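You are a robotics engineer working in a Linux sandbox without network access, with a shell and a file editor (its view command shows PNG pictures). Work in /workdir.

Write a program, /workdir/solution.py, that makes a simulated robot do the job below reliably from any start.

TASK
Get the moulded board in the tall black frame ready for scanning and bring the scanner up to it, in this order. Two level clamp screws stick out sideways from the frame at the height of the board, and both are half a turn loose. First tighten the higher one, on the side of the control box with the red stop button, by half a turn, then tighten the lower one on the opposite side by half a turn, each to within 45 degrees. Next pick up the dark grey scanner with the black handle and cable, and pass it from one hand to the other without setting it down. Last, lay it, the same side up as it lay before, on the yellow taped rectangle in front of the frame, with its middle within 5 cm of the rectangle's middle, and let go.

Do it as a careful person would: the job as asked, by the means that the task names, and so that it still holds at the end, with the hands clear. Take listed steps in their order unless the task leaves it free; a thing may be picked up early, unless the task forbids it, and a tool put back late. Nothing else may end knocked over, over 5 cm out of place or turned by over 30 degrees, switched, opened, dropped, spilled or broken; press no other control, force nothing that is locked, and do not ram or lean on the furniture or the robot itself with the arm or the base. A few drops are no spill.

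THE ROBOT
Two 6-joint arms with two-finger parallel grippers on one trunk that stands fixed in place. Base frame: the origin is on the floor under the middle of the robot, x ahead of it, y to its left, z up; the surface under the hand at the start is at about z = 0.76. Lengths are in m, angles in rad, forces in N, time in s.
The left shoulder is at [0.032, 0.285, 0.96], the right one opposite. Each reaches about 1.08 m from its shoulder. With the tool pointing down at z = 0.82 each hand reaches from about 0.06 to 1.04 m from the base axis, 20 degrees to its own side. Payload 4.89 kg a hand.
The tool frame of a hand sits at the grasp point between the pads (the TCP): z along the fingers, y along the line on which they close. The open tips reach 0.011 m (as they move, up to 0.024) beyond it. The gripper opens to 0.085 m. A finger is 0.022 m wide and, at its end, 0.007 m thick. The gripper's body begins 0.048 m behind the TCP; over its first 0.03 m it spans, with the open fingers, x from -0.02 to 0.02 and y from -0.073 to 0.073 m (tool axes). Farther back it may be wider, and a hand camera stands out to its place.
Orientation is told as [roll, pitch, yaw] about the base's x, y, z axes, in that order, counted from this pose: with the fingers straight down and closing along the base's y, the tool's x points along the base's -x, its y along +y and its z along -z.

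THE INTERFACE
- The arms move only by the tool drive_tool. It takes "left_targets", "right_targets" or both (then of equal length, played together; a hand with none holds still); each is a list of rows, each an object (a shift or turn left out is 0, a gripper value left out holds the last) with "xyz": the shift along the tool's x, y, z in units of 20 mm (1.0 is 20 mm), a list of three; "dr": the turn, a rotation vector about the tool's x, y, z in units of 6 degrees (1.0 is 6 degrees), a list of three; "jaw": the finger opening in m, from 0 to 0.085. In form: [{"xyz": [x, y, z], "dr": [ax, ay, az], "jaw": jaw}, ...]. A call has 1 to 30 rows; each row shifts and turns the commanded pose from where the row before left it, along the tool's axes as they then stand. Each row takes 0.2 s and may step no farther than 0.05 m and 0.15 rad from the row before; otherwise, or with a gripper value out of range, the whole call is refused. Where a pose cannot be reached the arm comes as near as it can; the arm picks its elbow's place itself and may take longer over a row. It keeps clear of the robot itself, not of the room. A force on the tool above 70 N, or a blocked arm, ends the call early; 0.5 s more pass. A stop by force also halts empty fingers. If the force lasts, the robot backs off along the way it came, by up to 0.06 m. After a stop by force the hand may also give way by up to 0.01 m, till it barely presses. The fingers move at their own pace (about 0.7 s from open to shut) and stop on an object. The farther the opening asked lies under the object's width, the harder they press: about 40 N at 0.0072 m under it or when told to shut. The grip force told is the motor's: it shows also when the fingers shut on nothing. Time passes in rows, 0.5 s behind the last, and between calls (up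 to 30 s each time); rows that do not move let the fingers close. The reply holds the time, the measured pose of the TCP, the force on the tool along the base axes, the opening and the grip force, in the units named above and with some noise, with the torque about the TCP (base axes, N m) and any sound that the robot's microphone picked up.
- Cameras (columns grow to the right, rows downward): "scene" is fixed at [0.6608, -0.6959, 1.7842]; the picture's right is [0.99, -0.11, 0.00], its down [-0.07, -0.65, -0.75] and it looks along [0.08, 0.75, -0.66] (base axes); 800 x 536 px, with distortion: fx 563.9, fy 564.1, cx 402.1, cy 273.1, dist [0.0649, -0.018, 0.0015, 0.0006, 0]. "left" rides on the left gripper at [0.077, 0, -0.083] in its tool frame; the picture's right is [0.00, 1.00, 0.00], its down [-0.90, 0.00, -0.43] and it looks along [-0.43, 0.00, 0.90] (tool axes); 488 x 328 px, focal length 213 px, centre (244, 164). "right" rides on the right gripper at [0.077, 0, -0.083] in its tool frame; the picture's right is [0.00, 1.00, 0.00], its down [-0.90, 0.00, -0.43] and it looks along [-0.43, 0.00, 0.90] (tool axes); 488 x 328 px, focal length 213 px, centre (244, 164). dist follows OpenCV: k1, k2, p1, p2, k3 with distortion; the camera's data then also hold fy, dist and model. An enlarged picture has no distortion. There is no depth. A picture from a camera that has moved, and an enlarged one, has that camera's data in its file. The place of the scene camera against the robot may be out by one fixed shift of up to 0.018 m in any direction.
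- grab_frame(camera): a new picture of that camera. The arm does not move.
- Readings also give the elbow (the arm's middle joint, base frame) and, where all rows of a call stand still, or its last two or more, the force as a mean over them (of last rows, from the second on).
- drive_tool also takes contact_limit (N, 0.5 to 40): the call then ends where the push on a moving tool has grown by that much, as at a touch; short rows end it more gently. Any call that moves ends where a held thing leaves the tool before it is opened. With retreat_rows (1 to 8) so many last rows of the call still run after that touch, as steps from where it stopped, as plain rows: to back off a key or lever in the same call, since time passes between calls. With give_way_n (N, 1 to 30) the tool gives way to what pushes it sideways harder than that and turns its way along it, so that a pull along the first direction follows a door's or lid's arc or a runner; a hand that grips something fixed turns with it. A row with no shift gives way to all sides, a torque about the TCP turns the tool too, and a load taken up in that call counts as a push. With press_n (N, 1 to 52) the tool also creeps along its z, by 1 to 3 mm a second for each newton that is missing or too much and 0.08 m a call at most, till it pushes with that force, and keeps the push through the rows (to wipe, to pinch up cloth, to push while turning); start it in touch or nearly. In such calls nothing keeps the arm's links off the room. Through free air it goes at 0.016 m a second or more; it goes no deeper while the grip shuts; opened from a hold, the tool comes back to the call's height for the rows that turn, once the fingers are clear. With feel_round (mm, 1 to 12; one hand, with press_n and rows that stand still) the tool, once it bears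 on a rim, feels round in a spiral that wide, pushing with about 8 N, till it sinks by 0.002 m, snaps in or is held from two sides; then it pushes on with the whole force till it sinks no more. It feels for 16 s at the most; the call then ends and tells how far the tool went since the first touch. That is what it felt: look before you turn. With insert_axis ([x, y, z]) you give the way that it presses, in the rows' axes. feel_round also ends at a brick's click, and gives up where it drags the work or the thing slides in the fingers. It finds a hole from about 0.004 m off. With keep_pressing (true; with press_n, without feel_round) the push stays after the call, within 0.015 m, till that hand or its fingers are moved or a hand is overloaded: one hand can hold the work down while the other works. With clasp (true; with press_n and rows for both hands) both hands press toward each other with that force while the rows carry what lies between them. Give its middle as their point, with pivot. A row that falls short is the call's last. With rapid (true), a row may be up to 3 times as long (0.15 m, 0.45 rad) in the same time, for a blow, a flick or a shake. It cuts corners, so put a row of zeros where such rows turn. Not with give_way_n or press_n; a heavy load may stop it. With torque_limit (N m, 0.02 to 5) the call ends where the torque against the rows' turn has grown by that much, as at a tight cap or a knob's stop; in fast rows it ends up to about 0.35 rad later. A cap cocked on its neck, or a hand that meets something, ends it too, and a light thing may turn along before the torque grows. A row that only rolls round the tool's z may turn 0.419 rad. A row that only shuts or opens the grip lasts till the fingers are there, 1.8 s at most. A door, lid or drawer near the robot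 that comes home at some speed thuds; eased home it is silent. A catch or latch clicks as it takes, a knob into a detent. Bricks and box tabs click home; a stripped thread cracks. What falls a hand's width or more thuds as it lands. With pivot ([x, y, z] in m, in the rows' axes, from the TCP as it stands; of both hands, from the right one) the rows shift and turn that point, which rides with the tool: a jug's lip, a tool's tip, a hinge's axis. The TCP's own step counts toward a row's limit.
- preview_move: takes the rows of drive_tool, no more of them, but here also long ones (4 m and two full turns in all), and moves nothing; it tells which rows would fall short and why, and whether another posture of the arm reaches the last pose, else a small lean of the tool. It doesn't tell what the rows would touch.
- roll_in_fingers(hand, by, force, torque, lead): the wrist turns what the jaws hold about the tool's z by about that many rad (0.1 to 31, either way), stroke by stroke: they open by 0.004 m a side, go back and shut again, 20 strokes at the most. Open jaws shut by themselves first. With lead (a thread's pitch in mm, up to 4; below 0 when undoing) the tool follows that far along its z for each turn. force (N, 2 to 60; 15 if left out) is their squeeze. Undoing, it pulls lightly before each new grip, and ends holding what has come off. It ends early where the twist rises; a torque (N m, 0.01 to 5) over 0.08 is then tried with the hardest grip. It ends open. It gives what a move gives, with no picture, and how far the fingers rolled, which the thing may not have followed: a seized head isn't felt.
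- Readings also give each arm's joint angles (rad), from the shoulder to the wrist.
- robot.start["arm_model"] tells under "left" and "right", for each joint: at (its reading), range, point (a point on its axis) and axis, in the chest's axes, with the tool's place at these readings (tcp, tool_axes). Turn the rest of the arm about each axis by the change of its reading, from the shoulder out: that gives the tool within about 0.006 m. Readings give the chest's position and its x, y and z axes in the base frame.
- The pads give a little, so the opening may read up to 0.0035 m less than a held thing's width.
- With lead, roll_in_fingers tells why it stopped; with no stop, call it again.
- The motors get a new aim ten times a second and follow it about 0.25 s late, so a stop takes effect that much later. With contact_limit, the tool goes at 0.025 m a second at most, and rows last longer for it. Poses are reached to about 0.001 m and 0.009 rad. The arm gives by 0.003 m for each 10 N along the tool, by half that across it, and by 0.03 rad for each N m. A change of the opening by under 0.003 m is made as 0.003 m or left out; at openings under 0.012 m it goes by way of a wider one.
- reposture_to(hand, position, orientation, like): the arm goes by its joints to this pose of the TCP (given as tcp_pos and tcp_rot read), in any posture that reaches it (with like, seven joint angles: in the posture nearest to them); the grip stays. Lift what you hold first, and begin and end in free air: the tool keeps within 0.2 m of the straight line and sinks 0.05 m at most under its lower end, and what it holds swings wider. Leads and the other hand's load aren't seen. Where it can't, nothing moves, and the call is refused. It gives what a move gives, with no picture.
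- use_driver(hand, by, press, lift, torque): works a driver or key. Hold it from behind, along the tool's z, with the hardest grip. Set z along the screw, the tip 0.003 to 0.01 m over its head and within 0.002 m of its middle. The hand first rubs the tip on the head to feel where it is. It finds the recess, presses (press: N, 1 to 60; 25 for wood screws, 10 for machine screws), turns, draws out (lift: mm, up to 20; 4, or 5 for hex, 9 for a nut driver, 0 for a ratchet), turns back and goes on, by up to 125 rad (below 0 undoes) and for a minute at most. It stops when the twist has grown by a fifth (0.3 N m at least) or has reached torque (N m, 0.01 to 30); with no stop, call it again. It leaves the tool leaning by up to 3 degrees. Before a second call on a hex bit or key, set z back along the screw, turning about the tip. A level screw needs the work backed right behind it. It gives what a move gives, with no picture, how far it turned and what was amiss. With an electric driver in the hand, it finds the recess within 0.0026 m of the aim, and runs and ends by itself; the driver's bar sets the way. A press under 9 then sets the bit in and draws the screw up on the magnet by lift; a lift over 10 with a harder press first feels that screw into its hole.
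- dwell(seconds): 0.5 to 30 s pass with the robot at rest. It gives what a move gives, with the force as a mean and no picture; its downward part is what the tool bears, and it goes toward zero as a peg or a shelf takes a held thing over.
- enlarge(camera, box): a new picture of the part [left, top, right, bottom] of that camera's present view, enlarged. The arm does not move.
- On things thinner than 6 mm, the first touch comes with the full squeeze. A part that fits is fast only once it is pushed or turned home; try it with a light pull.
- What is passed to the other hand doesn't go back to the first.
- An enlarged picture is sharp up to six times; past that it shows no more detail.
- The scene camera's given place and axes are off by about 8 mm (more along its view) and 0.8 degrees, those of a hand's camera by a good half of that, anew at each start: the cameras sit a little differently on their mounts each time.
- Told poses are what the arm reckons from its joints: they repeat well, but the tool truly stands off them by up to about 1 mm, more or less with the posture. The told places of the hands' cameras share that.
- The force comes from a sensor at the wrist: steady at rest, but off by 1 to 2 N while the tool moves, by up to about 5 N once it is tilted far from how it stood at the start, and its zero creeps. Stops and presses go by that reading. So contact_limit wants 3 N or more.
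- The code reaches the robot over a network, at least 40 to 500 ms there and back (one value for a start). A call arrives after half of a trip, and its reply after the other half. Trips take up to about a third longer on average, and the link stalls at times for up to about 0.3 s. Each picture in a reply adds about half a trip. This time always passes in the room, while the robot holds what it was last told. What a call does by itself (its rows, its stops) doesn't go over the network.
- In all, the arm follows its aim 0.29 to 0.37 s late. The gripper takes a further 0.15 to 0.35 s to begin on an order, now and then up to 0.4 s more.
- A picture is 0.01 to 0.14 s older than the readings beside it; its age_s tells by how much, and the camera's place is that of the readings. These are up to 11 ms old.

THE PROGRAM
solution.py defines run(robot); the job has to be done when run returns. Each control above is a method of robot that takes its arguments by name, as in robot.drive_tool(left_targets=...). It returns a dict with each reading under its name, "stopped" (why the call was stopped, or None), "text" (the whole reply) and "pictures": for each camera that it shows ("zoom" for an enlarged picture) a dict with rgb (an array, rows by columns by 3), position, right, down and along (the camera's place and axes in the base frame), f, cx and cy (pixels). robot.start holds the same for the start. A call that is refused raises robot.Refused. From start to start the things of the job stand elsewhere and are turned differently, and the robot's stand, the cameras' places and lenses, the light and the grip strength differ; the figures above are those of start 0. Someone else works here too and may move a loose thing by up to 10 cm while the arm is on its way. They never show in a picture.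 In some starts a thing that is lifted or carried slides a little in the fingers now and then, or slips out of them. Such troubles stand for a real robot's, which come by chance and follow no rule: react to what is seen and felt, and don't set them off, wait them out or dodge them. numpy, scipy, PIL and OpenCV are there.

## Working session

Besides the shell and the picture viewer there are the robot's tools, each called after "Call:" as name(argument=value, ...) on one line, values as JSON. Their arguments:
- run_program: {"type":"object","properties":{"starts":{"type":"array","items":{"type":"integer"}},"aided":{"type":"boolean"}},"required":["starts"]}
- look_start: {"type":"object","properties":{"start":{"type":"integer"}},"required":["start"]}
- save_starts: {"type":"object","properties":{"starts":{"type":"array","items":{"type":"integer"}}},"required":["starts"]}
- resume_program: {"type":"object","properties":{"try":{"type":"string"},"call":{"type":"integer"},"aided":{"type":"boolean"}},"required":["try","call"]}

Start 0 reads:
time_s: 0.0
left_tcp_pos: [0.4267, 0.206, 1.2783]
left_tcp_rot: [0.0, 0.002, -0.002]
left_force: [0.0, 0.0, 0.0]
left_wrist_torque: [0.0, 0.0, 0.0]
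left_grip_width: 0.0852
left_finger_force: 0.1
left_joint angles: [0.206, -0.148, 0.0, 1.354, 1.204, 1.571, 0.206]
left_elbow: [-0.0029, 0.4261, 1.3799]
right_tcp_pos: [0.3405, -0.1854, 1.3406]
right_tcp_rot: [0.003, 0.0, -0.005]
right_force: [0.0, 0.0, 0.0]
right_wrist_torque: [0.0, 0.0, 0.0]
right_grip_width: 0.0852
right_finger_force: 0.0
right_joint angles: [0.319, -0.22, 0.0, 1.232, 1.014, 1.567, 0.325]
right_elbow: [-0.03, -0.4418, 1.3751]
chest position: [-0.0, -0.0, 0.9599]
chest axes: [[1.0, -0.0002, 0.0], [0.0002, 1.0, 0.0], [0.0, 0.0, 1.0]]
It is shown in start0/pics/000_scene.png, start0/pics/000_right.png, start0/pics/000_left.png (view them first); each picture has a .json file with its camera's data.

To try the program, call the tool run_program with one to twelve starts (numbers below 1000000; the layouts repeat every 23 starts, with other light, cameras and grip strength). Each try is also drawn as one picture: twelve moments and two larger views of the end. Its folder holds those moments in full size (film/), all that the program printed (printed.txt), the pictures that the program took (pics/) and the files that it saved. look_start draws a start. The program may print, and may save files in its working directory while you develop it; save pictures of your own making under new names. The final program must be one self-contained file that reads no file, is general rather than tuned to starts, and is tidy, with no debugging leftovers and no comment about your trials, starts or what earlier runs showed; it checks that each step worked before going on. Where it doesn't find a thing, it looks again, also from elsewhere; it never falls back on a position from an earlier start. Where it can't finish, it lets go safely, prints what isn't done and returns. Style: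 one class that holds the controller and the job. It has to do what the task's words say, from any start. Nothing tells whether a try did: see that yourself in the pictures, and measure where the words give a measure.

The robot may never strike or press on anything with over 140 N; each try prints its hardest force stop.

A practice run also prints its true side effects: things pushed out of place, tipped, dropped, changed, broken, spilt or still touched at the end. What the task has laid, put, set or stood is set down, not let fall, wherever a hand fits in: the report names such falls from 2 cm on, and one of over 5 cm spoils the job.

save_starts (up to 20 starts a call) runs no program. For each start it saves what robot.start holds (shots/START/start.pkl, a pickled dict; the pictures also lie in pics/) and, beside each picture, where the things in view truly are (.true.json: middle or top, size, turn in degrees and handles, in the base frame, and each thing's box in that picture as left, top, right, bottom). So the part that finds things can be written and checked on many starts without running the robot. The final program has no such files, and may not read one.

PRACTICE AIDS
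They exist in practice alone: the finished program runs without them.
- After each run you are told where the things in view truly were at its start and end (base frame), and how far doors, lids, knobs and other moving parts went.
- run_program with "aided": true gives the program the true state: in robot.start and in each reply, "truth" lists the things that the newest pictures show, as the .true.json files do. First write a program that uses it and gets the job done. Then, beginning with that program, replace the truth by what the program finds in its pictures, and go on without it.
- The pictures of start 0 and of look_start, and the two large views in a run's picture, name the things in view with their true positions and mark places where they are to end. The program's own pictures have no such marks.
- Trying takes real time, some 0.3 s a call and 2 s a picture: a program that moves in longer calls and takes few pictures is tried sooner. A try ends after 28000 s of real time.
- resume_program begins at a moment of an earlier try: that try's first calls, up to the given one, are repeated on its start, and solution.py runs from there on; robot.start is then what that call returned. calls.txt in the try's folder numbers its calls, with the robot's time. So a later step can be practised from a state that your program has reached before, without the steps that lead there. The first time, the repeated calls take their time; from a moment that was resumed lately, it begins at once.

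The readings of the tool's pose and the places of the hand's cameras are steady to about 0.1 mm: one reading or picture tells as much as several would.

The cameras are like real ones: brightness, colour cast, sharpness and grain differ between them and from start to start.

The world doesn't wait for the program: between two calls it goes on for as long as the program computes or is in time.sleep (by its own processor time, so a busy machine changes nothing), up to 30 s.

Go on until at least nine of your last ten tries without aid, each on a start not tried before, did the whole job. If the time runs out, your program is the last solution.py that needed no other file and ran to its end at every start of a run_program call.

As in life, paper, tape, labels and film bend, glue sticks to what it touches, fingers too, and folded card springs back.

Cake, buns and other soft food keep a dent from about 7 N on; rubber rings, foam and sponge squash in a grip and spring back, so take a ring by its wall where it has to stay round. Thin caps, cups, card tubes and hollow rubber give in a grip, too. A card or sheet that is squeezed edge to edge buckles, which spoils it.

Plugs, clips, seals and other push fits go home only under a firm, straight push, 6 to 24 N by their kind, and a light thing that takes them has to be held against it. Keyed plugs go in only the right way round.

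```bash
cd /workdir; ls -laR . | head -50; cat start0/pics/*.json
```

```text
.:
total 16
drwxr-xr-x  4 agent agent 4096 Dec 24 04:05 .
drwxr-xr-x 22 root  root  4096 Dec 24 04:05 ..
drwxr-xr-x  2 agent agent 4096 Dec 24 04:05 pics
drwxr-xr-x  3 agent agent 4096 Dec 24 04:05 start0

./pics:
total 8
drwxr-xr-x 2 agent agent 4096 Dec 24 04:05 .
drwxr-xr-x 4 agent agent 4096 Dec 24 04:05 ..

./start0:
total 12
drwxr-xr-x 3 agent agent 4096 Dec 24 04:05 .
drwxr-xr-x 4 agent agent 4096 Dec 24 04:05 ..
drwxr-xr-x 2 agent agent 4096 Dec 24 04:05 pics

./start0/pics:
total 1048
drwxr-xr-x 2 agent agent   4096 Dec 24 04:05 .
drwxr-xr-x 3 agent agent   4096 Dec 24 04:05 ..
-rw-r--r-- 1 agent agent    194 Jan  1  1970 000_left.json
-rw-r--r-- 1 agent agent 262194 Jan  1  1970 000_left.png
-rw-r--r-- 1 agent agent    192 Jan  1  1970 000_right.json
-rw-r--r-- 1 agent agent 196412 Jan  1  1970 000_right.png
-rw-r--r-- 1 agent agent    275 Jan  1  1970 000_scene.json
-rw-r--r-- 1 agent agent 585843 Jan  1  1970 000_scene.png
{"position": [0.3504, 0.2058, 1.361], "right": [0.0007, 1.0, 0.0005], "down": [0.9036, -0.0008, 0.4284], "along": [0.4284, 0.0002, -0.9036], "f": 212.9, "cx": 244.0, "cy": 164.0, "age_s": 0.053}{"position": [0.2638, -0.1846, 1.4235], "right": [0.0052, 1.0, 0.0038], "down": [0.9028, -0.0063, 0.43], "along": [0.43, 0.0012, -0.9028], "f": 212.9, "cx": 244.0, "cy": 164.0, "age_s": 0.027}{"position": [0.6608, -0.6959, 1.7842], "right": [0.9941, -0.1088, 0.0], "down": [-0.0714, -0.6521, -0.7548], "along": [0.0821, 0.7503, -0.656], "f": 563.9, "cx": 402.1, "cy": 273.1, "fy": 564.1, "dist": [0.0649, -0.018, 0.0015, 0.0006, 0], "model": "radial", "age_s": 0.046}
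```

View /workdir/start0/pics/000_scene.png

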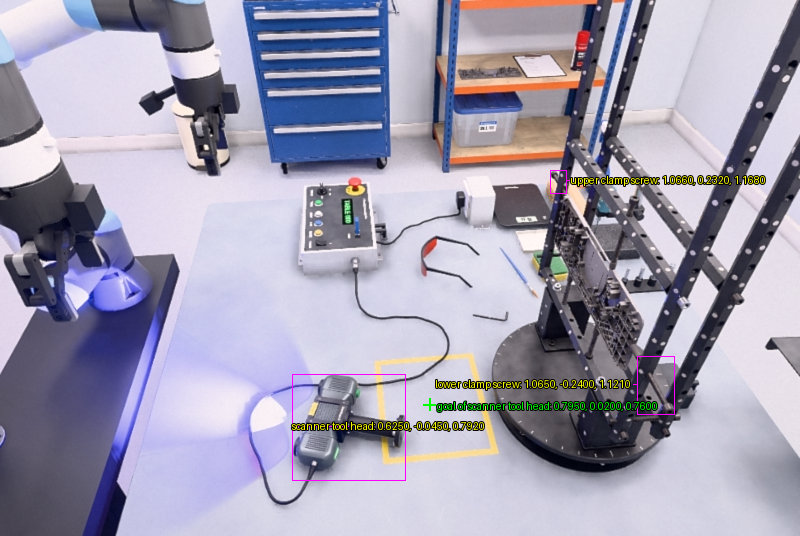

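View /workdir/start0/pics/000_right.png

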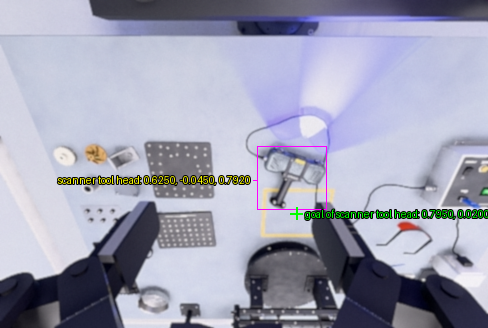

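View /workdir/start0/pics/000_left.png

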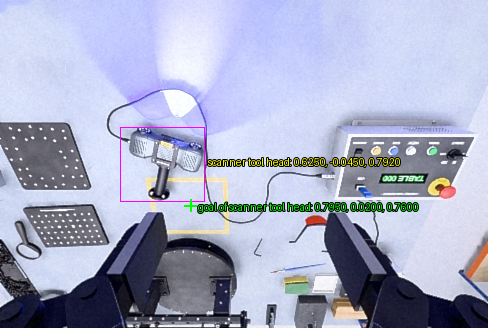

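Call:
save_starts(starts=[0,1,2,3,4,5,6,7,8,9,10,11])

```text
shots/0: start.pkl, pics/000_scene.true.json, pics/000_right.true.json, pics/000_left.true.json
shots/1: start.pkl, pics/000_scene.true.json, pics/000_right.true.json, pics/000_left.true.json
shots/2: start.pkl, pics/000_scene.true.json, pics/000_right.true.json, pics/000_left.true.json
shots/3: start.pkl, pics/000_scene.true.json, pics/000_right.true.json, pics/000_left.true.json
shots/4: start.pkl, pics/000_scene.true.json, pics/000_right.true.json, pics/000_left.true.json
shots/5: start.pkl, pics/000_scene.true.json, pics/000_right.true.json, pics/000_left.true.json
shots/6: start.pkl, pics/000_scene.true.json, pics/000_right.true.json, pics/000_left.true.json
shots/7: start.pkl, pics/000_scene.true.json, pics/000_right.true.json, pics/000_left.true.json
shots/8: start.pkl, pics/000_scene.true.json, pics/000_right.true.json, pics/000_left.true.json
shots/9: start.pkl, pics/000_scene.true.json, pics/000_right.true.json, pics/000_left.true.json
shots/10: start.pkl, pics/000_scene.true.json, pics/000_right.true.json, pics/000_left.true.json
shots/11: start.pkl, pics/000_scene.true.json, pics/000_right.true.json, pics/000_left.true.json
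```

```bash
cd /workdir; ls -R shots | head -40; cat shots/0/pics/*.true.json; nproc; free -g; python3 -c "import cv2, scipy, numpy; print(cv2.__version__, scipy.__version__, numpy.__version__)"; pip list 2>/dev/null
```

```text
shots:
0
1
10
11
2
3
4
5
6
7
8
9

shots/0:
pics
start.pkl

shots/0/pics:
000_left.json
000_left.png
000_left.true.json
000_right.json
000_right.png
000_right.true.json
000_scene.json
000_scene.png
000_scene.true.json

shots/1:
pics
start.pkl

shots/1/pics:
000_left.json
000_left.png
000_left.true.json
000_right.json
000_right.png
000_right.true.json
{"time_s": 0.0, "things": [{"name": "upper clamp screw", "centre": [1.066, 0.232, 1.168], "handles": [[1.066, 0.257, 1.168]], "moves": "turns", "axis": [0.0, 1.0, 0.0], "pivot": [1.066, 0.252, 1.168], "now": 180.0, "shut_open": [0.0, 720.0]}, {"name": "lower clamp screw", "centre": [1.065, -0.24, 1.121], "handles": [[1.065, -0.276, 1.121]], "moves": "turns", "axis": [0.0, -1.0, 0.0], "pivot": [1.065, -0.271, 1.121], "now": 180.0, "shut_open": [0.0, 720.0]}, {"name": "scanner tool head", "centre": [0.625, -0.045, 0.792], "size": [0.23, 0.2, 0.064], "yaw": 72.0, "tilt": 0, "foot_top_z": [0.76, 0.824], "box": [120, 127, 204, 201]}, {"name": "taped scan spot", "top": [0.795, 0.02, 0.76], "size": [0.25, 0.22], "yaw": -90.0}]}{"time_s": 0.0, "things": [{"name": "upper clamp screw", "centre": [1.066, 0.232, 1.168], "handles": [[1.066, 0.257, 1.168]], "moves": "turns", "axis": [0.0, 1.0, 0.0], "pivot": [1.066, 0.252, 1.168], "now": 180.0, "shut_open": [0.0, 720.0]}, {"name": "lower clamp screw", "centre": [1.065, -0.24, 1.121], "handles": [[1.065, -0.276, 1.121]], "moves": "turns", "axis": [0.0, -1.0, 0.0], "pivot": [1.065, -0.271, 1.121], "now": 180.0, "shut_open": [0.0, 720.0]}, {"name": "scanner tool head",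 "centre": [0.625, -0.045, 0.792], "size": [0.23, 0.2, 0.064], "yaw": 72.0, "tilt": 0, "foot_top_z": [0.76, 0.824], "box": [257, 146, 326, 209]}, {"name": "taped scan spot", "top": [0.795, 0.02, 0.76], "size": [0.25, 0.22], "yaw": -90.0}]}{"time_s": 0.0, "things": [{"name": "upper clamp screw", "centre": [1.066, 0.232, 1.168], "handles": [[1.066, 0.257, 1.168]], "moves": "turns", "axis": [0.0, 1.0, 0.0], "pivot": [1.066, 0.252, 1.168], "now": 180.0, "shut_open": [0.0, 720.0], "box": [550, 170, 566, 193]}, {"name": "lower clamp screw", "centre": [1.065, -0.24, 1.121], "handles": [[1.065, -0.276, 1.121]], "moves": "turns", "axis": [0.0, -1.0, 0.0], "pivot": [1.065, -0.271, 1.121], "now": 180.0, "shut_open": [0.0, 720.0], "box": [637, 356, 674, 414]}, {"name": "scanner tool head", "centre": [0.625, -0.045, 0.792], "size": [0.23, 0.2, 0.064], "yaw": 72.0, "tilt": 0, "foot_top_z": [0.76, 0.824], "box": [292, 374, 405, 480]}, {"name": "taped scan spot", "top": [0.795, 0.02, 0.76], "size": [0.25, 0.22], "yaw": -90.0}]}2
               total        used        free      shared  buff/cache   available
Mem:               3           0           3           0           0           3
Swap:              0           0           0
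4.12.0 1.16.1 2.3.5
```

Call:
save_starts(starts=[12,13,14,15,16,17,18,19,20,21,22])

```text
shots/12: start.pkl, pics/000_scene.true.json, pics/000_right.true.json, pics/000_left.true.json
shots/13: start.pkl, pics/000_scene.true.json, pics/000_right.true.json, pics/000_left.true.json
shots/14: start.pkl, pics/000_scene.true.json, pics/000_right.true.json, pics/000_left.true.json
shots/15: start.pkl, pics/000_scene.true.json, pics/000_right.true.json, pics/000_left.true.json
shots/16: start.pkl, pics/000_scene.true.json, pics/000_right.true.json, pics/000_left.true.json
shots/17: start.pkl, pics/000_scene.true.json, pics/000_right.true.json, pics/000_left.true.json
shots/18: start.pkl, pics/000_scene.true.json, pics/000_right.true.json, pics/000_left.true.json
shots/19: start.pkl, pics/000_scene.true.json, pics/000_right.true.json, pics/000_left.true.json
shots/20: start.pkl, pics/000_scene.true.json, pics/000_right.true.json, pics/000_left.true.json
shots/21: start.pkl, pics/000_scene.true.json, pics/000_right.true.json, pics/000_left.true.json
shots/22: start.pkl, pics/000_scene.true.json, pics/000_right.true.json, pics/000_left.true.json
```

```bash
cd /workdir; cat > /tmp/a.py <<'E'
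import pickle, json, numpy as np
np.set_printoptions(precision=4, suppress=True, linewidth=200)
s=pickle.load(open('shots/0/start.pkl','rb'))
for k,v in s.items():
    if k=='pictures':
        for c,p in v.items():
            print(c,{a:(b if a!='rgb' else b.shape) for a,b in p.items()})
    else: print(k,v)
for i in range(23):
    t=json.load(open(f'shots/{i}/pics/000_scene.true.json'))
    s=pickle.load(open(f'shots/{i}/start.pkl','rb'))
    print(i, s['pictures']['scene']['position'], s['pictures']['scene']['along'], s['pictures']['scene']['f'],s['pictures']['left']['f'],s['chest position'], s['left_tcp_pos'], s['right_tcp_pos'])
    for th in t['things']:
        print('   ',{k:v for k,v in th.items() if k not in('moves','shut_open')})
E
python3 /tmp/a.py
```

```text
stopped None
text time_s: 0.0
left_tcp_pos: [0.4267, 0.206, 1.2783]
left_tcp_rot: [0.0, 0.002, -0.002]
left_force: [0.0, 0.0, 0.0]
left_wrist_torque: [0.0, 0.0, 0.0]
left_grip_width: 0.0852
left_finger_force: 0.1
left_joint angles: [0.206, -0.148, 0.0, 1.354, 1.204, 1.571, 0.206]
left_elbow: [-0.0029, 0.4261, 1.3799]
right_tcp_pos: [0.3405, -0.1854, 1.3406]
right_tcp_rot: [0.003, 0.0, -0.005]
right_force: [0.0, 0.0, 0.0]
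right_wrist_torque: [0.0, 0.0, 0.0]
right_grip_width: 0.0852
right_finger_force: 0.0
right_joint angles: [0.319, -0.22, 0.0, 1.232, 1.014, 1.567, 0.325]
right_elbow: [-0.03, -0.4418, 1.3751]
chest position: [-0.0, -0.0, 0.9599]
chest axes: [[1.0, -0.0002, 0.0], [0.0002, 1.0, 0.0], [0.0, 0.0, 1.0]]
time_s 0.0
left_tcp_pos [0.4267, 0.206, 1.2783]
left_tcp_rot [0.0, 0.002, -0.002]
left_force [0.0, 0.0, 0.0]
left_wrist_torque [0.0, 0.0, 0.0]
left_grip_width 0.0852
left_finger_force 0.1
left_joint angles [0.206, -0.148, 0.0, 1.354, 1.204, 1.571, 0.206]
left_elbow [-0.0029, 0.4261, 1.3799]
right_tcp_pos [0.3405, -0.1854, 1.3406]
right_tcp_rot [0.003, 0.0, -0.005]
right_force [0.0, 0.0, 0.0]
right_wrist_torque [0.0, 0.0, 0.0]
right_grip_width 0.0852
right_finger_force 0.0
right_joint angles [0.319, -0.22, 0.0, 1.232, 1.014, 1.567, 0.325]
right_elbow [-0.03, -0.4418, 1.3751]
chest position [-0.0, -0.0, 0.9599]
chest axes [[1.0, -0.0002, 0.0], [0.0002, 1.0, 0.0], [0.0, 0.0, 1.0]]
scene {'position': array([ 0.6608, -0.6959,  1.7842]), 'right': array([ 0.9941, -0.1088,  0.    ]), 'down': array([-0.0714, -0.6521, -0.7548]), 'along': array([ 0.0821,  0.7503, -0.656 ]), 'f': 563.9, 'cx': 402.1, 'cy': 273.1, 'fy': 564.1, 'dist': array([ 0.0649, -0.018 ,  0.0015,  0.0006,  0.    ]), 'model': 'radial', 'age_s': 0.046, 'rgb': (536, 800, 3)}
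right {'position': array([ 0.2638, -0.1846,  1.4235]), 'right': array([0.0052, 1.    , 0.0038]), 'down': array([ 0.9028, -0.0063,  0.43  ]), 'along': array([ 0.43  ,  0.0012, -0.9028]), 'f': 212.9, 'cx': 244.0, 'cy': 164.0, 'age_s': 0.027, 'rgb': (328, 488, 3)}
left {'position': array([0.3504, 0.2058, 1.361 ]), 'right': array([0.0007, 1.    , 0.0005]), 'down': array([ 0.9036, -0.0008,  0.4284]), 'along': array([ 0.4284,  0.0002, -0.9036]), 'f': 212.9, 'cx': 244.0, 'cy': 164.0, 'age_s': 0.053, 'rgb': (328, 488, 3)}
arm_model {'left': {'at': [0.20647, -0.14905, 0.0, 1.3542, 1.2041, 1.57027, 0.2056], 'range': [[-2.96706, 2.96706], [-1.65806, 1.95477], [0.0, 0.0], [0.03491, 2.86234], [-1.15192, 4.76475], [-2.96706, 2.96706], [-3.05433, 3.05433]], 'point': [[0.06, 0.42, 0.0], [0.0317, 0.2849, 0.0], [0.0317, 0.2849, 0.0], [-0.0032, 0.4261, 0.4203], [0.3551, 0.3511, 0.5604], [0.3291, 0.2267, 0.5604], [0.4269, 0.2062, 0.4603]], 'axis': [[0.0, 0.0, -1.0], [0.2049, 0.9788, 0.0], [0.0, 0.0, 0.0], [0.2049, 0.9788, 0.0], [-0.2049, -0.9788, 0.0], [0.9788, -0.2049, -0.0012], [0.0013, 0.0002, 1.0]], 'slides': [False, False, False, False, False, False, False], 'tcp': [0.4267, 0.2062, 0.3183], 'tool_axes': [[-1.0, 0.0008, 0.0013], [0.0008, 1.0, -0.0002], [-0.0013, -0.0002, -1.0]]}, 'right': {'at': [0.31922, -0.21974, 0.0, 1.23185, 1.01351, 1.56748, 0.32498], 'range': [[-2.96706, 2.96706], [-1.65806, 1.95477], [0.0, 0.0], [0.03491, 2.86234], [-1.15192, 4.76475], [-2.96706, 2.96706], [-3.05433, 3.05433]], 'point': [[0.06, -0.42, 0.0], [0.0167, -0.289, 0.0], [0.0167, -0.289, 0.0], [-0.0301, -0.4424, 0.4148], [0.2855, -0.3381, 0.6225], [0.2457, -0.2175, 0.6225], [0.3406, -0.1858, 0.5227]], 'axis': [[0.0, 0.0, 1.0], [-0.3138, 0.9495, 0.0], [0.0, 0.0, 0.0], [-0.3138, 0.9495, 0.0], [0.3138, -0.9495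, 0.0], [-0.9495, -0.3138, -0.0013], [0.0002, 0.0036, -1.0]], 'slides': [False, False, False, False, False, False, False], 'tcp': [0.3407, -0.1853, 0.3806], 'tool_axes': [[-1.0, 0.0058, -0.0002], [0.0058, 1.0, 0.0036], [0.0002, 0.0036, -1.0]]}}
0 [ 0.6608 -0.6959  1.7842] [ 0.0821  0.7503 -0.656 ] 563.9 212.9 [-0.0, -0.0, 0.9599] [0.4267, 0.206, 1.2783] [0.3405, -0.1854, 1.3406]
    {'name': 'upper clamp screw', 'centre': [1.066, 0.232, 1.168], 'handles': [[1.066, 0.257, 1.168]], 'axis': [0.0, 1.0, 0.0], 'pivot': [1.066, 0.252, 1.168], 'now': 180.0, 'box': [550, 170, 566, 193]}
    {'name': 'lower clamp screw', 'centre': [1.065, -0.24, 1.121], 'handles': [[1.065, -0.276, 1.121]], 'axis': [0.0, -1.0, 0.0], 'pivot': [1.065, -0.271, 1.121], 'now': 180.0, 'box': [637, 356, 674, 414]}
    {'name': 'scanner tool head', 'centre': [0.625, -0.045, 0.792], 'size': [0.23, 0.2, 0.064], 'yaw': 72.0, 'tilt': 0, 'foot_top_z': [0.76, 0.824], 'box': [292, 374, 405, 480]}
    {'name': 'taped scan spot', 'top': [0.795, 0.02, 0.76], 'size': [0.25, 0.22], 'yaw': -90.0}
1 [0.6658 0.8179 1.8812] [-0.0461 -0.7337 -0.678 ] 521.5 212.9 [-0.0, -0.0001, 0.9601] [0.274, 0.5277, 1.3327] [0.4159, -0.2281, 1.2785]
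    {'name': 'upper clamp screw', 'centre': [1.066, 0.232, 1.168], 'handles': [[1.066, 0.257, 1.168]], 'axis': [0.0, 1.0, 0.0], 'pivot': [1.066, 0.252, 1.168], 'now': 180.0, 'box': [126, 339, 147, 377]}
    {'name': 'lower clamp screw', 'centre': [1.065, -0.24, 1.121], 'handles': [[1.065, -0.276, 1.121]], 'axis': [0.0, -1.0, 0.0], 'pivot': [1.065, -0.271, 1.121], 'now': 180.0, 'box': [197, 204, 209, 229]}
    {'name': 'scanner tool head', 'centre': [0.621, -0.076, 0.792], 'size': [0.23, 0.2, 0.064], 'yaw': -178.0, 'tilt': 0, 'foot_top_z': [0.76, 0.824], 'box': [349, 311, 434, 381]}
    {'name': 'taped scan spot', 'top': [0.795, 0.02, 0.76], 'size': [0.25, 0.22], 'yaw': -90.0}
2 [ 0.3303 -0.4175  1.9334] [ 0.555   0.3611 -0.7494] 558.0 212.9 [0.0, 0.0001, 0.96] [0.2607, 0.5408, 1.3368] [0.3559, -0.1543, 1.3442]
    {'name': 'upper clamp screw', 'centre': [1.066, 0.232, 1.168], 'handles': [[1.066, 0.257, 1.168]], 'axis': [0.0, 1.0, 0.0], 'pivot': [1.066, 0.252, 1.168], 'now': 180.0, 'box': [317, 166, 345, 181]}
    {'name': 'lower clamp screw', 'centre': [1.065, -0.24, 1.121], 'handles': [[1.065, -0.276, 1.121]], 'axis': [0.0, -1.0, 0.0], 'pivot': [1.065, -0.271, 1.121], 'now': 180.0, 'box': [499, 259, 546, 283]}
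    {'name': 'scanner tool head', 'centre': [0.682, 0.025, 0.792], 'size': [0.23, 0.2, 0.064], 'yaw': 6.0, 'tilt': 0, 'foot_top_z': [0.76, 0.824], 'box': [258, 380, 366, 477]}
    {'name': 'taped scan spot', 'top': [0.795, 0.02, 0.76], 'size': [0.25, 0.22], 'yaw': -90.0}
3 [ 0.4065 -0.6556  1.78  ] [ 0.3949  0.6738 -0.6245] 557.6 212.9 [0.0, 0.0, 0.96] [0.4187, 0.2225, 1.278] [0.3668, -0.1275, 1.279]
    {'name': 'upper clamp screw', 'centre': [1.066, 0.232, 1.168], 'handles': [[1.066, 0.258, 1.168]], 'axis': [0.0, 1.0, 0.0], 'pivot': [1.066, 0.253, 1.168], 'now': 180.0, 'box': [454, 162, 475, 180]}
    {'name': 'lower clamp screw', 'centre': [1.066, -0.24, 1.121], 'handles': [[1.066, -0.276, 1.121]], 'axis': [0.0, -1.0, 0.0], 'pivot': [1.066, -0.271, 1.121], 'now': 180.0, 'box': [599, 293, 647, 331]}
    {'name': 'scanner tool head', 'centre': [0.538, 0.03, 0.792], 'size': [0.23, 0.2, 0.064], 'yaw': -27.0, 'tilt': 0, 'foot_top_z': [0.76, 0.824], 'box': [238, 400, 353, 501]}
    {'name': 'taped scan spot', 'top': [0.795, 0.02, 0.76], 'size': [0.25, 0.22], 'yaw': -90.0}
4 [ 0.6121 -0.5836  1.9122] [ 0.1821  0.6564 -0.7322] 619.4 212.9 [0.0002, 0.0001, 0.96] [0.4188, 0.2229, 1.2786] [0.3689, -0.1205, 1.328]
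    {'name': 'upper clamp screw', 'centre': [1.066, 0.232, 1.168], 'handles': [[1.066, 0.257, 1.168]], 'axis': [0.0, 1.0, 0.0], 'pivot': [1.066, 0.252, 1.168], 'now': 180.0, 'box': [516, 168, 535, 195]}
    {'name': 'lower clamp screw', 'centre': [1.065, -0.24, 1.121], 'handles': [[1.065, -0.276, 1.121]], 'axis': [0.0, -1.0, 0.0], 'pivot': [1.065, -0.271, 1.121], 'now': 180.0, 'box': [626, 378, 669, 440]}
    {'name': 'scanner tool head', 'centre': [0.558, 0.02, 0.792], 'size': [0.23, 0.2, 0.064], 'yaw': 88.0, 'tilt': 0, 'foot_top_z': [0.76, 0.824], 'box': [236, 390, 344, 507]}
    {'name': 'taped scan spot', 'top': [0.795, 0.02, 0.76], 'size': [0.25, 0.22], 'yaw': -90.0}
5 [0.6444 0.6547 1.833 ] [ 0.1422 -0.6882 -0.7114] 569.9 212.9 [0.0, -0.0001, 0.9599] [0.3649, 0.132, 1.2784] [0.3524, -0.163, 1.3302]
    {'name': 'upper clamp screw', 'centre': [1.066, 0.232, 1.168], 'handles': [[1.066, 0.257, 1.168]], 'axis': [0.0, 1.0, 0.0], 'pivot': [1.066, 0.252, 1.168], 'now': 180.0, 'box': [166, 312, 198, 354]}
    {'name': 'lower clamp screw', 'centre': [1.065, -0.24, 1.121], 'handles': [[1.065, -0.276, 1.121]], 'axis': [0.0, -1.0, 0.0], 'pivot': [1.065, -0.271, 1.121], 'now': 180.0, 'box': [288, 161, 307, 190]}
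    {'name': 'scanner tool head', 'centre': [0.578, 0.02, 0.792], 'size': [0.23, 0.2, 0.064], 'yaw': 105.0, 'tilt': 0, 'foot_top_z': [0.76, 0.824], 'box': [449, 364, 559, 470]}
    {'name': 'taped scan spot', 'top': [0.795, 0.02, 0.76], 'size': [0.25, 0.22], 'yaw': -90.0}
6 [0.6241 0.8164 1.6519] [ 0.1392 -0.822  -0.5522] 587.4 212.9 [-0.0001, -0.0001, 0.9598] [0.3516, 0.1637, 1.2783] [0.3627, -0.1383, 1.2784]
    {'name': 'upper clamp screw', 'centre': [1.066, 0.232, 1.168], 'handles': [[1.066, 0.257, 1.168]], 'axis': [0.0, 1.0, 0.0], 'pivot': [1.066, 0.252, 1.168], 'now': 180.0, 'box': [123, 283, 160, 319]}
    {'name': 'lower clamp screw', 'centre': [1.065, -0.24, 1.121], 'handles': [[1.065, -0.276, 1.121]], 'axis': [0.0, -1.0, 0.0], 'pivot': [1.065, -0.271, 1.121], 'now': 180.0, 'box': [259, 176, 280, 198]}
    {'name': 'scanner tool head', 'centre': [0.554, 0.031, 0.792], 'size': [0.23, 0.2, 0.064], 'yaw': 161.0, 'tilt': 0, 'foot_top_z': [0.76, 0.825], 'box': [456, 381, 577, 487]}
    {'name': 'taped scan spot', 'top': [0.795, 0.02, 0.76], 'size': [0.25, 0.22], 'yaw': -90.0}
7 [1.5548 0.6802 1.8443] [-0.6107 -0.5767 -0.5427] 718.3 212.9 [-0.0003, -0.0, 0.96] [0.3579, 0.1491, 1.2786] [0.3456, -0.1756, 1.3547]
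    {'name': 'upper clamp screw', 'centre': [1.066, 0.232, 1.168], 'handles': [[1.066, 0.257, 1.168]], 'axis': [0.0, 1.0, 0.0], 'pivot': [1.066, 0.252, 1.168], 'now': 180.0, 'box': [395, 420, 441, 455]}
    {'name': 'lower clamp screw', 'centre': [1.065, -0.24, 1.121], 'handles': [[1.065, -0.276, 1.121]], 'axis': [0.0, -1.0, 0.0], 'pivot': [1.065, -0.271, 1.121], 'now': 180.0, 'box': [200, 306, 236, 333]}
    {'name': 'scanner tool head', 'centre': [0.472, -0.076, 0.792], 'size': [0.23, 0.2, 0.064], 'yaw': -154.0, 'tilt': 0, 'foot_top_z': [0.76, 0.824], 'box': [446, 313, 542, 381]}
    {'name': 'taped scan spot', 'top': [0.795, 0.02, 0.76], 'size': [0.25, 0.22], 'yaw': -90.0}
8 [0.4379 0.7689 1.6113] [ 0.3717 -0.7523 -0.5439] 527.1 212.9 [0.0001, 0.0001, 0.9601] [0.3508, 0.1646, 1.3153] [0.4223, -0.2158, 1.2785]
    {'name': 'upper clamp screw', 'centre': [1.066, 0.232, 1.168], 'handles': [[1.066, 0.258, 1.168]], 'axis': [0.0, 1.0, 0.0], 'pivot': [1.066, 0.253, 1.168], 'now': 180.0, 'box': [206, 228, 241, 252]}
    {'name': 'lower clamp screw', 'centre': [1.066, -0.24, 1.121], 'handles': [[1.066, -0.276, 1.121]], 'axis': [0.0, -1.0, 0.0], 'pivot': [1.066, -0.271, 1.121], 'now': 180.0, 'box': [350, 162, 372, 179]}
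    {'name': 'scanner tool head', 'centre': [0.645, 0.035, 0.792], 'size': [0.23, 0.2, 0.064], 'yaw': 58.0, 'tilt': 0, 'foot_top_z': [0.76, 0.824], 'box': [434, 361, 541, 460]}
    {'name': 'taped scan spot', 'top': [0.795, 0.02, 0.76], 'size': [0.25, 0.22], 'yaw': -90.0}
9 [ 0.2373 -0.6676  1.6099] [ 0.6527  0.5739 -0.4945] 566.7 212.9 [-0.0, -0.0, 0.9599] [0.3736, 0.6011, 1.2787] [0.3582, -0.15, 1.2777]
    {'name': 'upper clamp screw', 'centre': [1.066, 0.182, 1.168], 'handles': [[1.066, 0.207, 1.168]], 'axis': [0.0, 1.0, 0.0], 'pivot': [1.066, 0.202, 1.168], 'now': 180.0, 'box': [351, 178, 376, 190]}
    {'name': 'lower clamp screw', 'centre': [1.065, -0.29, 1.121], 'handles': [[1.065, -0.326, 1.121]], 'axis': [0.0, -1.0, 0.0], 'pivot': [1.065, -0.321, 1.121], 'now': 180.0, 'box': [523, 259, 575, 281]}
    {'name': 'scanner tool head', 'centre': [0.824, -0.135, 0.792], 'size': [0.23, 0.2, 0.064], 'yaw': 131.0, 'tilt': 0, 'foot_top_z': [0.76, 0.824], 'box': [333, 393, 459, 491]}
    {'name': 'taped scan spot', 'top': [0.795, -0.03, 0.76], 'size': [0.25, 0.22], 'yaw': -90.0}
10 [0.5946 0.9791 1.9453] [ 0.1173 -0.7728 -0.6237] 718.3 212.9 [-0.0, 0.0001, 0.9598] [0.3608, 0.1449, 1.3067] [0.4202, -0.2184, 1.2785]
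    {'name': 'upper clamp screw', 'centre': [1.066, 0.182, 1.168], 'handles': [[1.066, 0.208, 1.168]], 'axis': [0.0, 1.0, 0.0], 'pivot': [1.066, 0.203, 1.168], 'now': 180.0, 'box': [184, 293, 208, 325]}
    {'name': 'lower clamp screw', 'centre': [1.066, -0.29, 1.121], 'handles': [[1.066, -0.326, 1.121]], 'axis': [0.0, -1.0, 0.0], 'pivot': [1.066, -0.321, 1.121], 'now': 180.0, 'box': [273, 170, 289, 195]}
    {'name': 'scanner tool head', 'centre': [0.5, 0.008, 0.792], 'size': [0.23, 0.2, 0.064], 'yaw': -96.0, 'tilt': 0, 'foot_top_z': [0.76, 0.824], 'box': [472, 371, 580, 466]}
    {'name': 'taped scan spot', 'top': [0.795, -0.03, 0.76], 'size': [0.25, 0.22], 'yaw': -90.0}
11 [ 0.7365 -0.4478  1.9497] [ 0.0008  0.5615 -0.8275] 461.7 212.9 [-0.0, 0.0001, 0.96] [0.3665, 0.6126, 1.3092] [0.3493, -0.1688, 1.3113]
    {'name': 'upper clamp screw', 'centre': [1.066, 0.232, 1.168], 'handles': [[1.066, 0.257, 1.168]], 'axis': [0.0, 1.0, 0.0], 'pivot': [1.066, 0.252, 1.168], 'now': 180.0, 'box': [557, 196, 569, 223]}
    {'name': 'lower clamp screw', 'centre': [1.065, -0.24, 1.121], 'handles': [[1.065, -0.276, 1.121]], 'axis': [0.0, -1.0, 0.0], 'pivot': [1.065, -0.271, 1.121], 'now': 180.0, 'box': [600, 405, 622, 465]}
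    {'name': 'scanner tool head', 'centre': [0.574, -0.109, 0.792], 'size': [0.23, 0.2, 0.064], 'yaw': -131.0, 'tilt': 0, 'foot_top_z': [0.76, 0.824], 'box': [305, 386, 396, 483]}
    {'name': 'taped scan spot', 'top': [0.795, 0.02, 0.76], 'size': [0.25, 0.22], 'yaw': -90.0}
12 [0.6182 0.566  1.9092] [ 0.1786 -0.6182 -0.7655] 592.4 212.9 [0.0001, 0.0002, 0.9601] [0.3599, 0.1452, 1.2783] [0.3523, -0.1631, 1.3137]
    {'name': 'upper clamp screw', 'centre': [1.066, 0.232, 1.168], 'handles': [[1.066, 0.257, 1.168]], 'axis': [0.0, 1.0, 0.0], 'pivot': [1.066, 0.252, 1.168], 'now': 180.0, 'box': [134, 357, 171, 406]}
    {'name': 'lower clamp screw', 'centre': [1.065, -0.24, 1.121], 'handles': [[1.065, -0.276, 1.121]], 'axis': [0.0, -1.0, 0.0], 'pivot': [1.065, -0.271, 1.121], 'now': 180.0, 'box': [278, 178, 301, 211]}
    {'name': 'scanner tool head', 'centre': [0.552, -0.084, 0.792], 'size': [0.23, 0.2, 0.064], 'yaw': 65.0, 'tilt': 0, 'foot_top_z': [0.76, 0.824], 'box': [465, 373, 579, 480]}
    {'name': 'taped scan spot', 'top': [0.795, 0.02, 0.76], 'size': [0.25, 0.22], 'yaw': -90.0}
13 [0.6939 0.6299 1.8257] [ 0.0707 -0.6933 -0.7172] 564.4 212.9 [-0.0, -0.0001, 0.96] [0.354, 0.1591, 1.3111] [0.3532, -0.1596, 1.2781]
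    {'name': 'upper clamp screw', 'centre': [1.066, 0.232, 1.168], 'handles': [[1.066, 0.258, 1.168]], 'axis': [0.0, 1.0, 0.0], 'pivot': [1.066, 0.253, 1.168], 'now': 180.0, 'box': [144, 343, 174, 392]}
    {'name': 'lower clamp screw', 'centre': [1.066, -0.24, 1.121], 'handles': [[1.066, -0.276, 1.121]], 'axis': [0.0, -1.0, 0.0], 'pivot': [1.066, -0.271, 1.121], 'now': 180.0, 'box': [251, 171, 268, 202]}
    {'name': 'scanner tool head', 'centre': [0.771, -0.048, 0.792], 'size': [0.23, 0.2, 0.064], 'yaw': 9.0, 'tilt': 0, 'foot_top_z': [0.76, 0.824], 'box': [344, 327, 456, 421]}
14 [ 0.1155 -0.7077  1.6   ] [ 0.572   0.657  -0.4911] 526.6 212.9 [0.0001, -0.0001, 0.96] [0.3519, 0.1637, 1.2784] [0.3613, -0.142, 1.2782]
    {'name': 'upper clamp screw', 'centre': [1.066, 0.232, 1.168], 'handles': [[1.066, 0.257, 1.168]], 'axis': [0.0, 1.0, 0.0], 'pivot': [1.066, 0.252, 1.168], 'now': 180.0, 'box': [433, 157, 454, 167]}
    {'name': 'lower clamp screw', 'centre': [1.065, -0.24, 1.121], 'handles': [[1.065, -0.276, 1.121]], 'axis': [0.0, -1.0, 0.0], 'pivot': [1.065, -0.271, 1.121], 'now': 180.0, 'box': [576, 229, 621, 250]}
    {'name': 'scanner tool head', 'centre': [0.437, -0.023, 0.792], 'size': [0.23, 0.2, 0.064], 'yaw': -78.0, 'tilt': 0, 'foot_top_z': [0.76, 0.824], 'box': [247, 392, 367, 491]}
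    {'name': 'taped scan spot', 'top': [0.795, 0.02, 0.76], 'size': [0.25, 0.22], 'yaw': -90.0}
15 [ 0.3776 -0.4856  1.9   ] [ 0.5431  0.4407 -0.7148] 586.9 212.9 [0.0001, -0.0, 0.96] [0.266, 0.5342, 1.3436] [0.4194, -0.2212, 1.2781]
    {'name': 'upper clamp screw', 'centre': [1.066, 0.232, 1.168], 'handles': [[1.066, 0.258, 1.168]], 'axis': [0.0, 1.0, 0.0], 'pivot': [1.066, 0.253, 1.168], 'now': 180.0, 'box': [327, 170, 355, 187]}
    {'name': 'lower clamp screw', 'centre': [1.066, -0.24, 1.121], 'handles': [[1.066, -0.276, 1.121]], 'axis': [0.0, -1.0, 0.0], 'pivot': [1.066, -0.271, 1.121], 'now': 180.0, 'box': [512, 286, 563, 317]}
    {'name': 'scanner tool head', 'centre': [0.828, -0.063, 0.792], 'size': [0.23, 0.2, 0.064], 'yaw': 60.0, 'tilt': 0, 'foot_top_z': [0.76, 0.824], 'box': [319, 393, 427, 501]}
    {'name': 'taped scan spot', 'top': [0.795, 0.02, 0.76], 'size': [0.25, 0.22], 'yaw': -90.0}
16 [ 0.2775 -1.0611  1.8093] [ 0.3662  0.7953 -0.483 ] 718.3 212.9 [0.0001, -0.0001, 0.9601] [0.3375, 0.1928, 1.3402] [0.4258, -0.2087, 1.2782]
    {'name': 'upper clamp screw', 'centre': [1.066, 0.232, 1.168], 'handles': [[1.066, 0.258, 1.168]], 'axis': [0.0, 1.0, 0.0], 'pivot': [1.066, 0.253, 1.168], 'now': 180.0, 'box': [463, 193, 482, 207]}
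    {'name': 'lower clamp screw', 'centre': [1.066, -0.24, 1.121], 'handles': [[1.066, -0.276, 1.121]], 'axis': [0.0, -1.0, 0.0], 'pivot': [1.066, -0.271, 1.121], 'now': 180.0, 'box': [584, 302, 625, 334]}
    {'name': 'scanner tool head', 'centre': [0.525, 0.075, 0.792], 'size': [0.23, 0.2, 0.064], 'yaw': -72.0, 'tilt': 0, 'foot_top_z': [0.76, 0.824], 'box': [227, 401, 343, 486]}
    {'name': 'taped scan spot', 'top': [0.795, 0.02, 0.76], 'size': [0.25, 0.22], 'yaw': -90.0}
17 [0.0257 0.8721 1.838 ] [ 0.5323 -0.6452 -0.5481] 718.3 212.9 [0.0002, -0.0001, 0.96] [0.3642, 0.1337, 1.2787] [0.355, -0.1563, 1.2789]
    {'name': 'upper clamp screw', 'centre': [1.066, 0.232, 1.168], 'handles': [[1.066, 0.257, 1.168]], 'axis': [0.0, 1.0, 0.0], 'pivot': [1.066, 0.252, 1.168], 'now': 180.0, 'box': [185, 224, 220, 245]}
    {'name': 'lower clamp screw', 'centre': [1.065, -0.24, 1.121], 'handles': [[1.065, -0.276, 1.121]], 'axis': [0.0, -1.0, 0.0], 'pivot': [1.065, -0.271, 1.121], 'now': 180.0, 'box': [354, 165, 383, 182]}
    {'name': 'scanner tool head', 'centre': [0.579, -0.051, 0.792], 'size': [0.23, 0.2, 0.064], 'yaw': 30.0, 'tilt': 0, 'foot_top_z': [0.76, 0.824], 'box': [432, 370, 552, 463]}
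    {'name': 'taped scan spot', 'top': [0.795, 0.02, 0.76], 'size': [0.25, 0.22], 'yaw': -90.0}
18 [0.7164 0.7718 1.6901] [ 0.0481 -0.8032 -0.5938] 598.4 212.9 [0.0, 0.0001, 0.96] [0.359, 0.1468, 1.2784] [0.3665, -0.1263, 1.3454]
    {'name': 'upper clamp screw', 'centre': [1.066, 0.232, 1.168], 'handles': [[1.066, 0.257, 1.168]], 'axis': [0.0, 1.0, 0.0], 'pivot': [1.066, 0.252, 1.168], 'now': 180.0, 'box': [111, 322, 145, 367]}
    {'name': 'lower clamp screw', 'centre': [1.065, -0.24, 1.121], 'handles': [[1.065, -0.276, 1.121]], 'axis': [0.0, -1.0, 0.0], 'pivot': [1.065, -0.271, 1.121], 'now': 180.0, 'box': [230, 181, 249, 208]}
    {'name': 'scanner tool head', 'centre': [0.557, -0.039, 0.792], 'size': [0.23, 0.2, 0.064], 'yaw': -139.0, 'tilt': 0, 'foot_top_z': [0.76, 0.824], 'box': [433, 349, 553, 445]}
    {'name': 'taped scan spot', 'top': [0.795, 0.02, 0.76], 'size': [0.25, 0.22], 'yaw': -90.0}
19 [0.5194 0.6732 1.6974] [ 0.3406 -0.7249 -0.5988] 564.0 212.9 [-0.0, -0.0001, 0.9601] [0.3688, 0.1194, 1.3182] [0.4109, -0.2374, 1.2784]
    {'name': 'upper clamp screw', 'centre': [1.066, 0.182, 1.168], 'handles': [[1.066, 0.207, 1.168]], 'axis': [0.0, 1.0, 0.0], 'pivot': [1.066, 0.202, 1.168], 'now': 180.0, 'box': [198, 263, 236, 295]}
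    {'name': 'lower clamp screw', 'centre': [1.065, -0.29, 1.121], 'handles': [[1.065, -0.326, 1.121]], 'axis': [0.0, -1.0, 0.0], 'pivot': [1.065, -0.321, 1.121], 'now': 180.0, 'box': [355, 164, 379, 186]}
    {'name': 'scanner tool head', 'centre': [0.714, -0.11, 0.792], 'size': [0.23, 0.2, 0.064], 'yaw': 46.0, 'tilt': 0, 'foot_top_z': [0.76, 0.824], 'box': [439, 348, 549, 448]}
    {'name': 'taped scan spot', 'top': [0.795, -0.03, 0.76], 'size': [0.25, 0.22], 'yaw': -90.0}
20 [0.5566 1.0259 1.6537] [ 0.0599 -0.8674 -0.494 ] 536.9 212.9 [0.0001, 0.0, 0.9599] [0.2581, 0.5438, 1.3469] [0.3588, -0.149, 1.2782]
    {'name': 'upper clamp screw', 'centre': [1.066, 0.282, 1.168], 'handles': [[1.066, 0.307, 1.168]], 'axis': [0.0, 1.0, 0.0], 'pivot': [1.066, 0.302, 1.168], 'now': 180.0, 'box': [122, 290, 151, 316]}
    {'name': 'lower clamp screw', 'centre': [1.065, -0.19, 1.121], 'handles': [[1.065, -0.226, 1.121]], 'axis': [0.0, -1.0, 0.0], 'pivot': [1.065, -0.221, 1.121], 'now': 180.0, 'box': [230, 211, 247, 229]}
    {'name': 'scanner tool head', 'centre': [0.544, -0.017, 0.792], 'size': [0.23, 0.2, 0.064], 'yaw': -111.0, 'tilt': 0, 'foot_top_z': [0.76, 0.824], 'box': [394, 340, 488, 405]}
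    {'name': 'taped scan spot', 'top': [0.795, 0.07, 0.76], 'size': [0.25, 0.22], 'yaw': -90.0}
21 [ 0.5075 -0.7613  1.7454] [ 0.2317  0.748  -0.622 ] 514.6 212.9 [-0.0, -0.0001, 0.9598] [0.3586, 0.1486, 1.3476] [0.3604, -0.1439, 1.3451]
    {'name': 'upper clamp screw', 'centre': [1.066, 0.232, 1.168], 'handles': [[1.066, 0.257, 1.168]], 'axis': [0.0, 1.0, 0.0], 'pivot': [1.066, 0.252, 1.168], 'now': 180.0, 'box': [496, 168, 512, 184]}
    {'name': 'lower clamp screw', 'centre': [1.065, -0.24, 1.121], 'handles': [[1.065, -0.276, 1.121]], 'axis': [0.0, -1.0, 0.0], 'pivot': [1.065, -0.271, 1.121], 'now': 180.0, 'box': [597, 297, 635, 337]}
    {'name': 'scanner tool head', 'centre': [0.472, -0.111, 0.792], 'size': [0.23, 0.2, 0.064], 'yaw': -138.0, 'tilt': 0, 'foot_top_z': [0.76, 0.824], 'box': [241, 418, 353, 522]}
    {'name': 'taped scan spot', 'top': [0.795, 0.02, 0.76], 'size': [0.25, 0.22], 'yaw': -90.0}
22 [0.785  0.6896 1.7092] [-0.0473 -0.7836 -0.6194] 573.5 212.9 [-0.0001, 0.0, 0.9601] [0.3602, 0.1433, 1.3148] [0.4265, -0.2077, 1.2785]
    {'name': 'upper clamp screw', 'centre': [1.066, 0.182, 1.168], 'handles': [[1.066, 0.208, 1.168]], 'axis': [0.0, 1.0, 0.0], 'pivot': [1.066, 0.203, 1.168], 'now': 180.0, 'box': [149, 352, 169, 386]}
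    {'name': 'lower clamp screw', 'centre': [1.066, -0.29, 1.121], 'handles': [[1.066, -0.326, 1.121]], 'axis': [0.0, -1.0, 0.0], 'pivot': [1.066, -0.321, 1.121], 'now': 180.0, 'box': [228, 191, 241, 219]}
    {'name': 'scanner tool head', 'centre': [0.717, -0.069, 0.792], 'size': [0.23, 0.2, 0.064], 'yaw': 80.0, 'tilt': 0, 'foot_top_z': [0.76, 0.824], 'box': [367, 354, 468, 451]}
    {'name': 'taped scan spot', 'top': [0.795, -0.03, 0.76], 'size': [0.25, 0.22], 'yaw': -90.0}
```

```bash
cd /workdir; mkdir -p view; cat > /tmp/a.py <<'E'
import cv2, numpy as np
for k in range(0,24,4):
    ims=[cv2.imread(f'shots/{i%23}/pics/000_scene.png') for i in range(k,k+4)]
    for j,im in enumerate(ims): cv2.putText(im,str((k+j)%23),(10,30),0,1,(0,0,255),2)
    cv2.imwrite(f'view/scene_{k}.png',np.vstack([np.hstack(ims[:2]),np.hstack(ims[2:])]))
E
python3 /tmp/a.py
```

```text
(no output)
```

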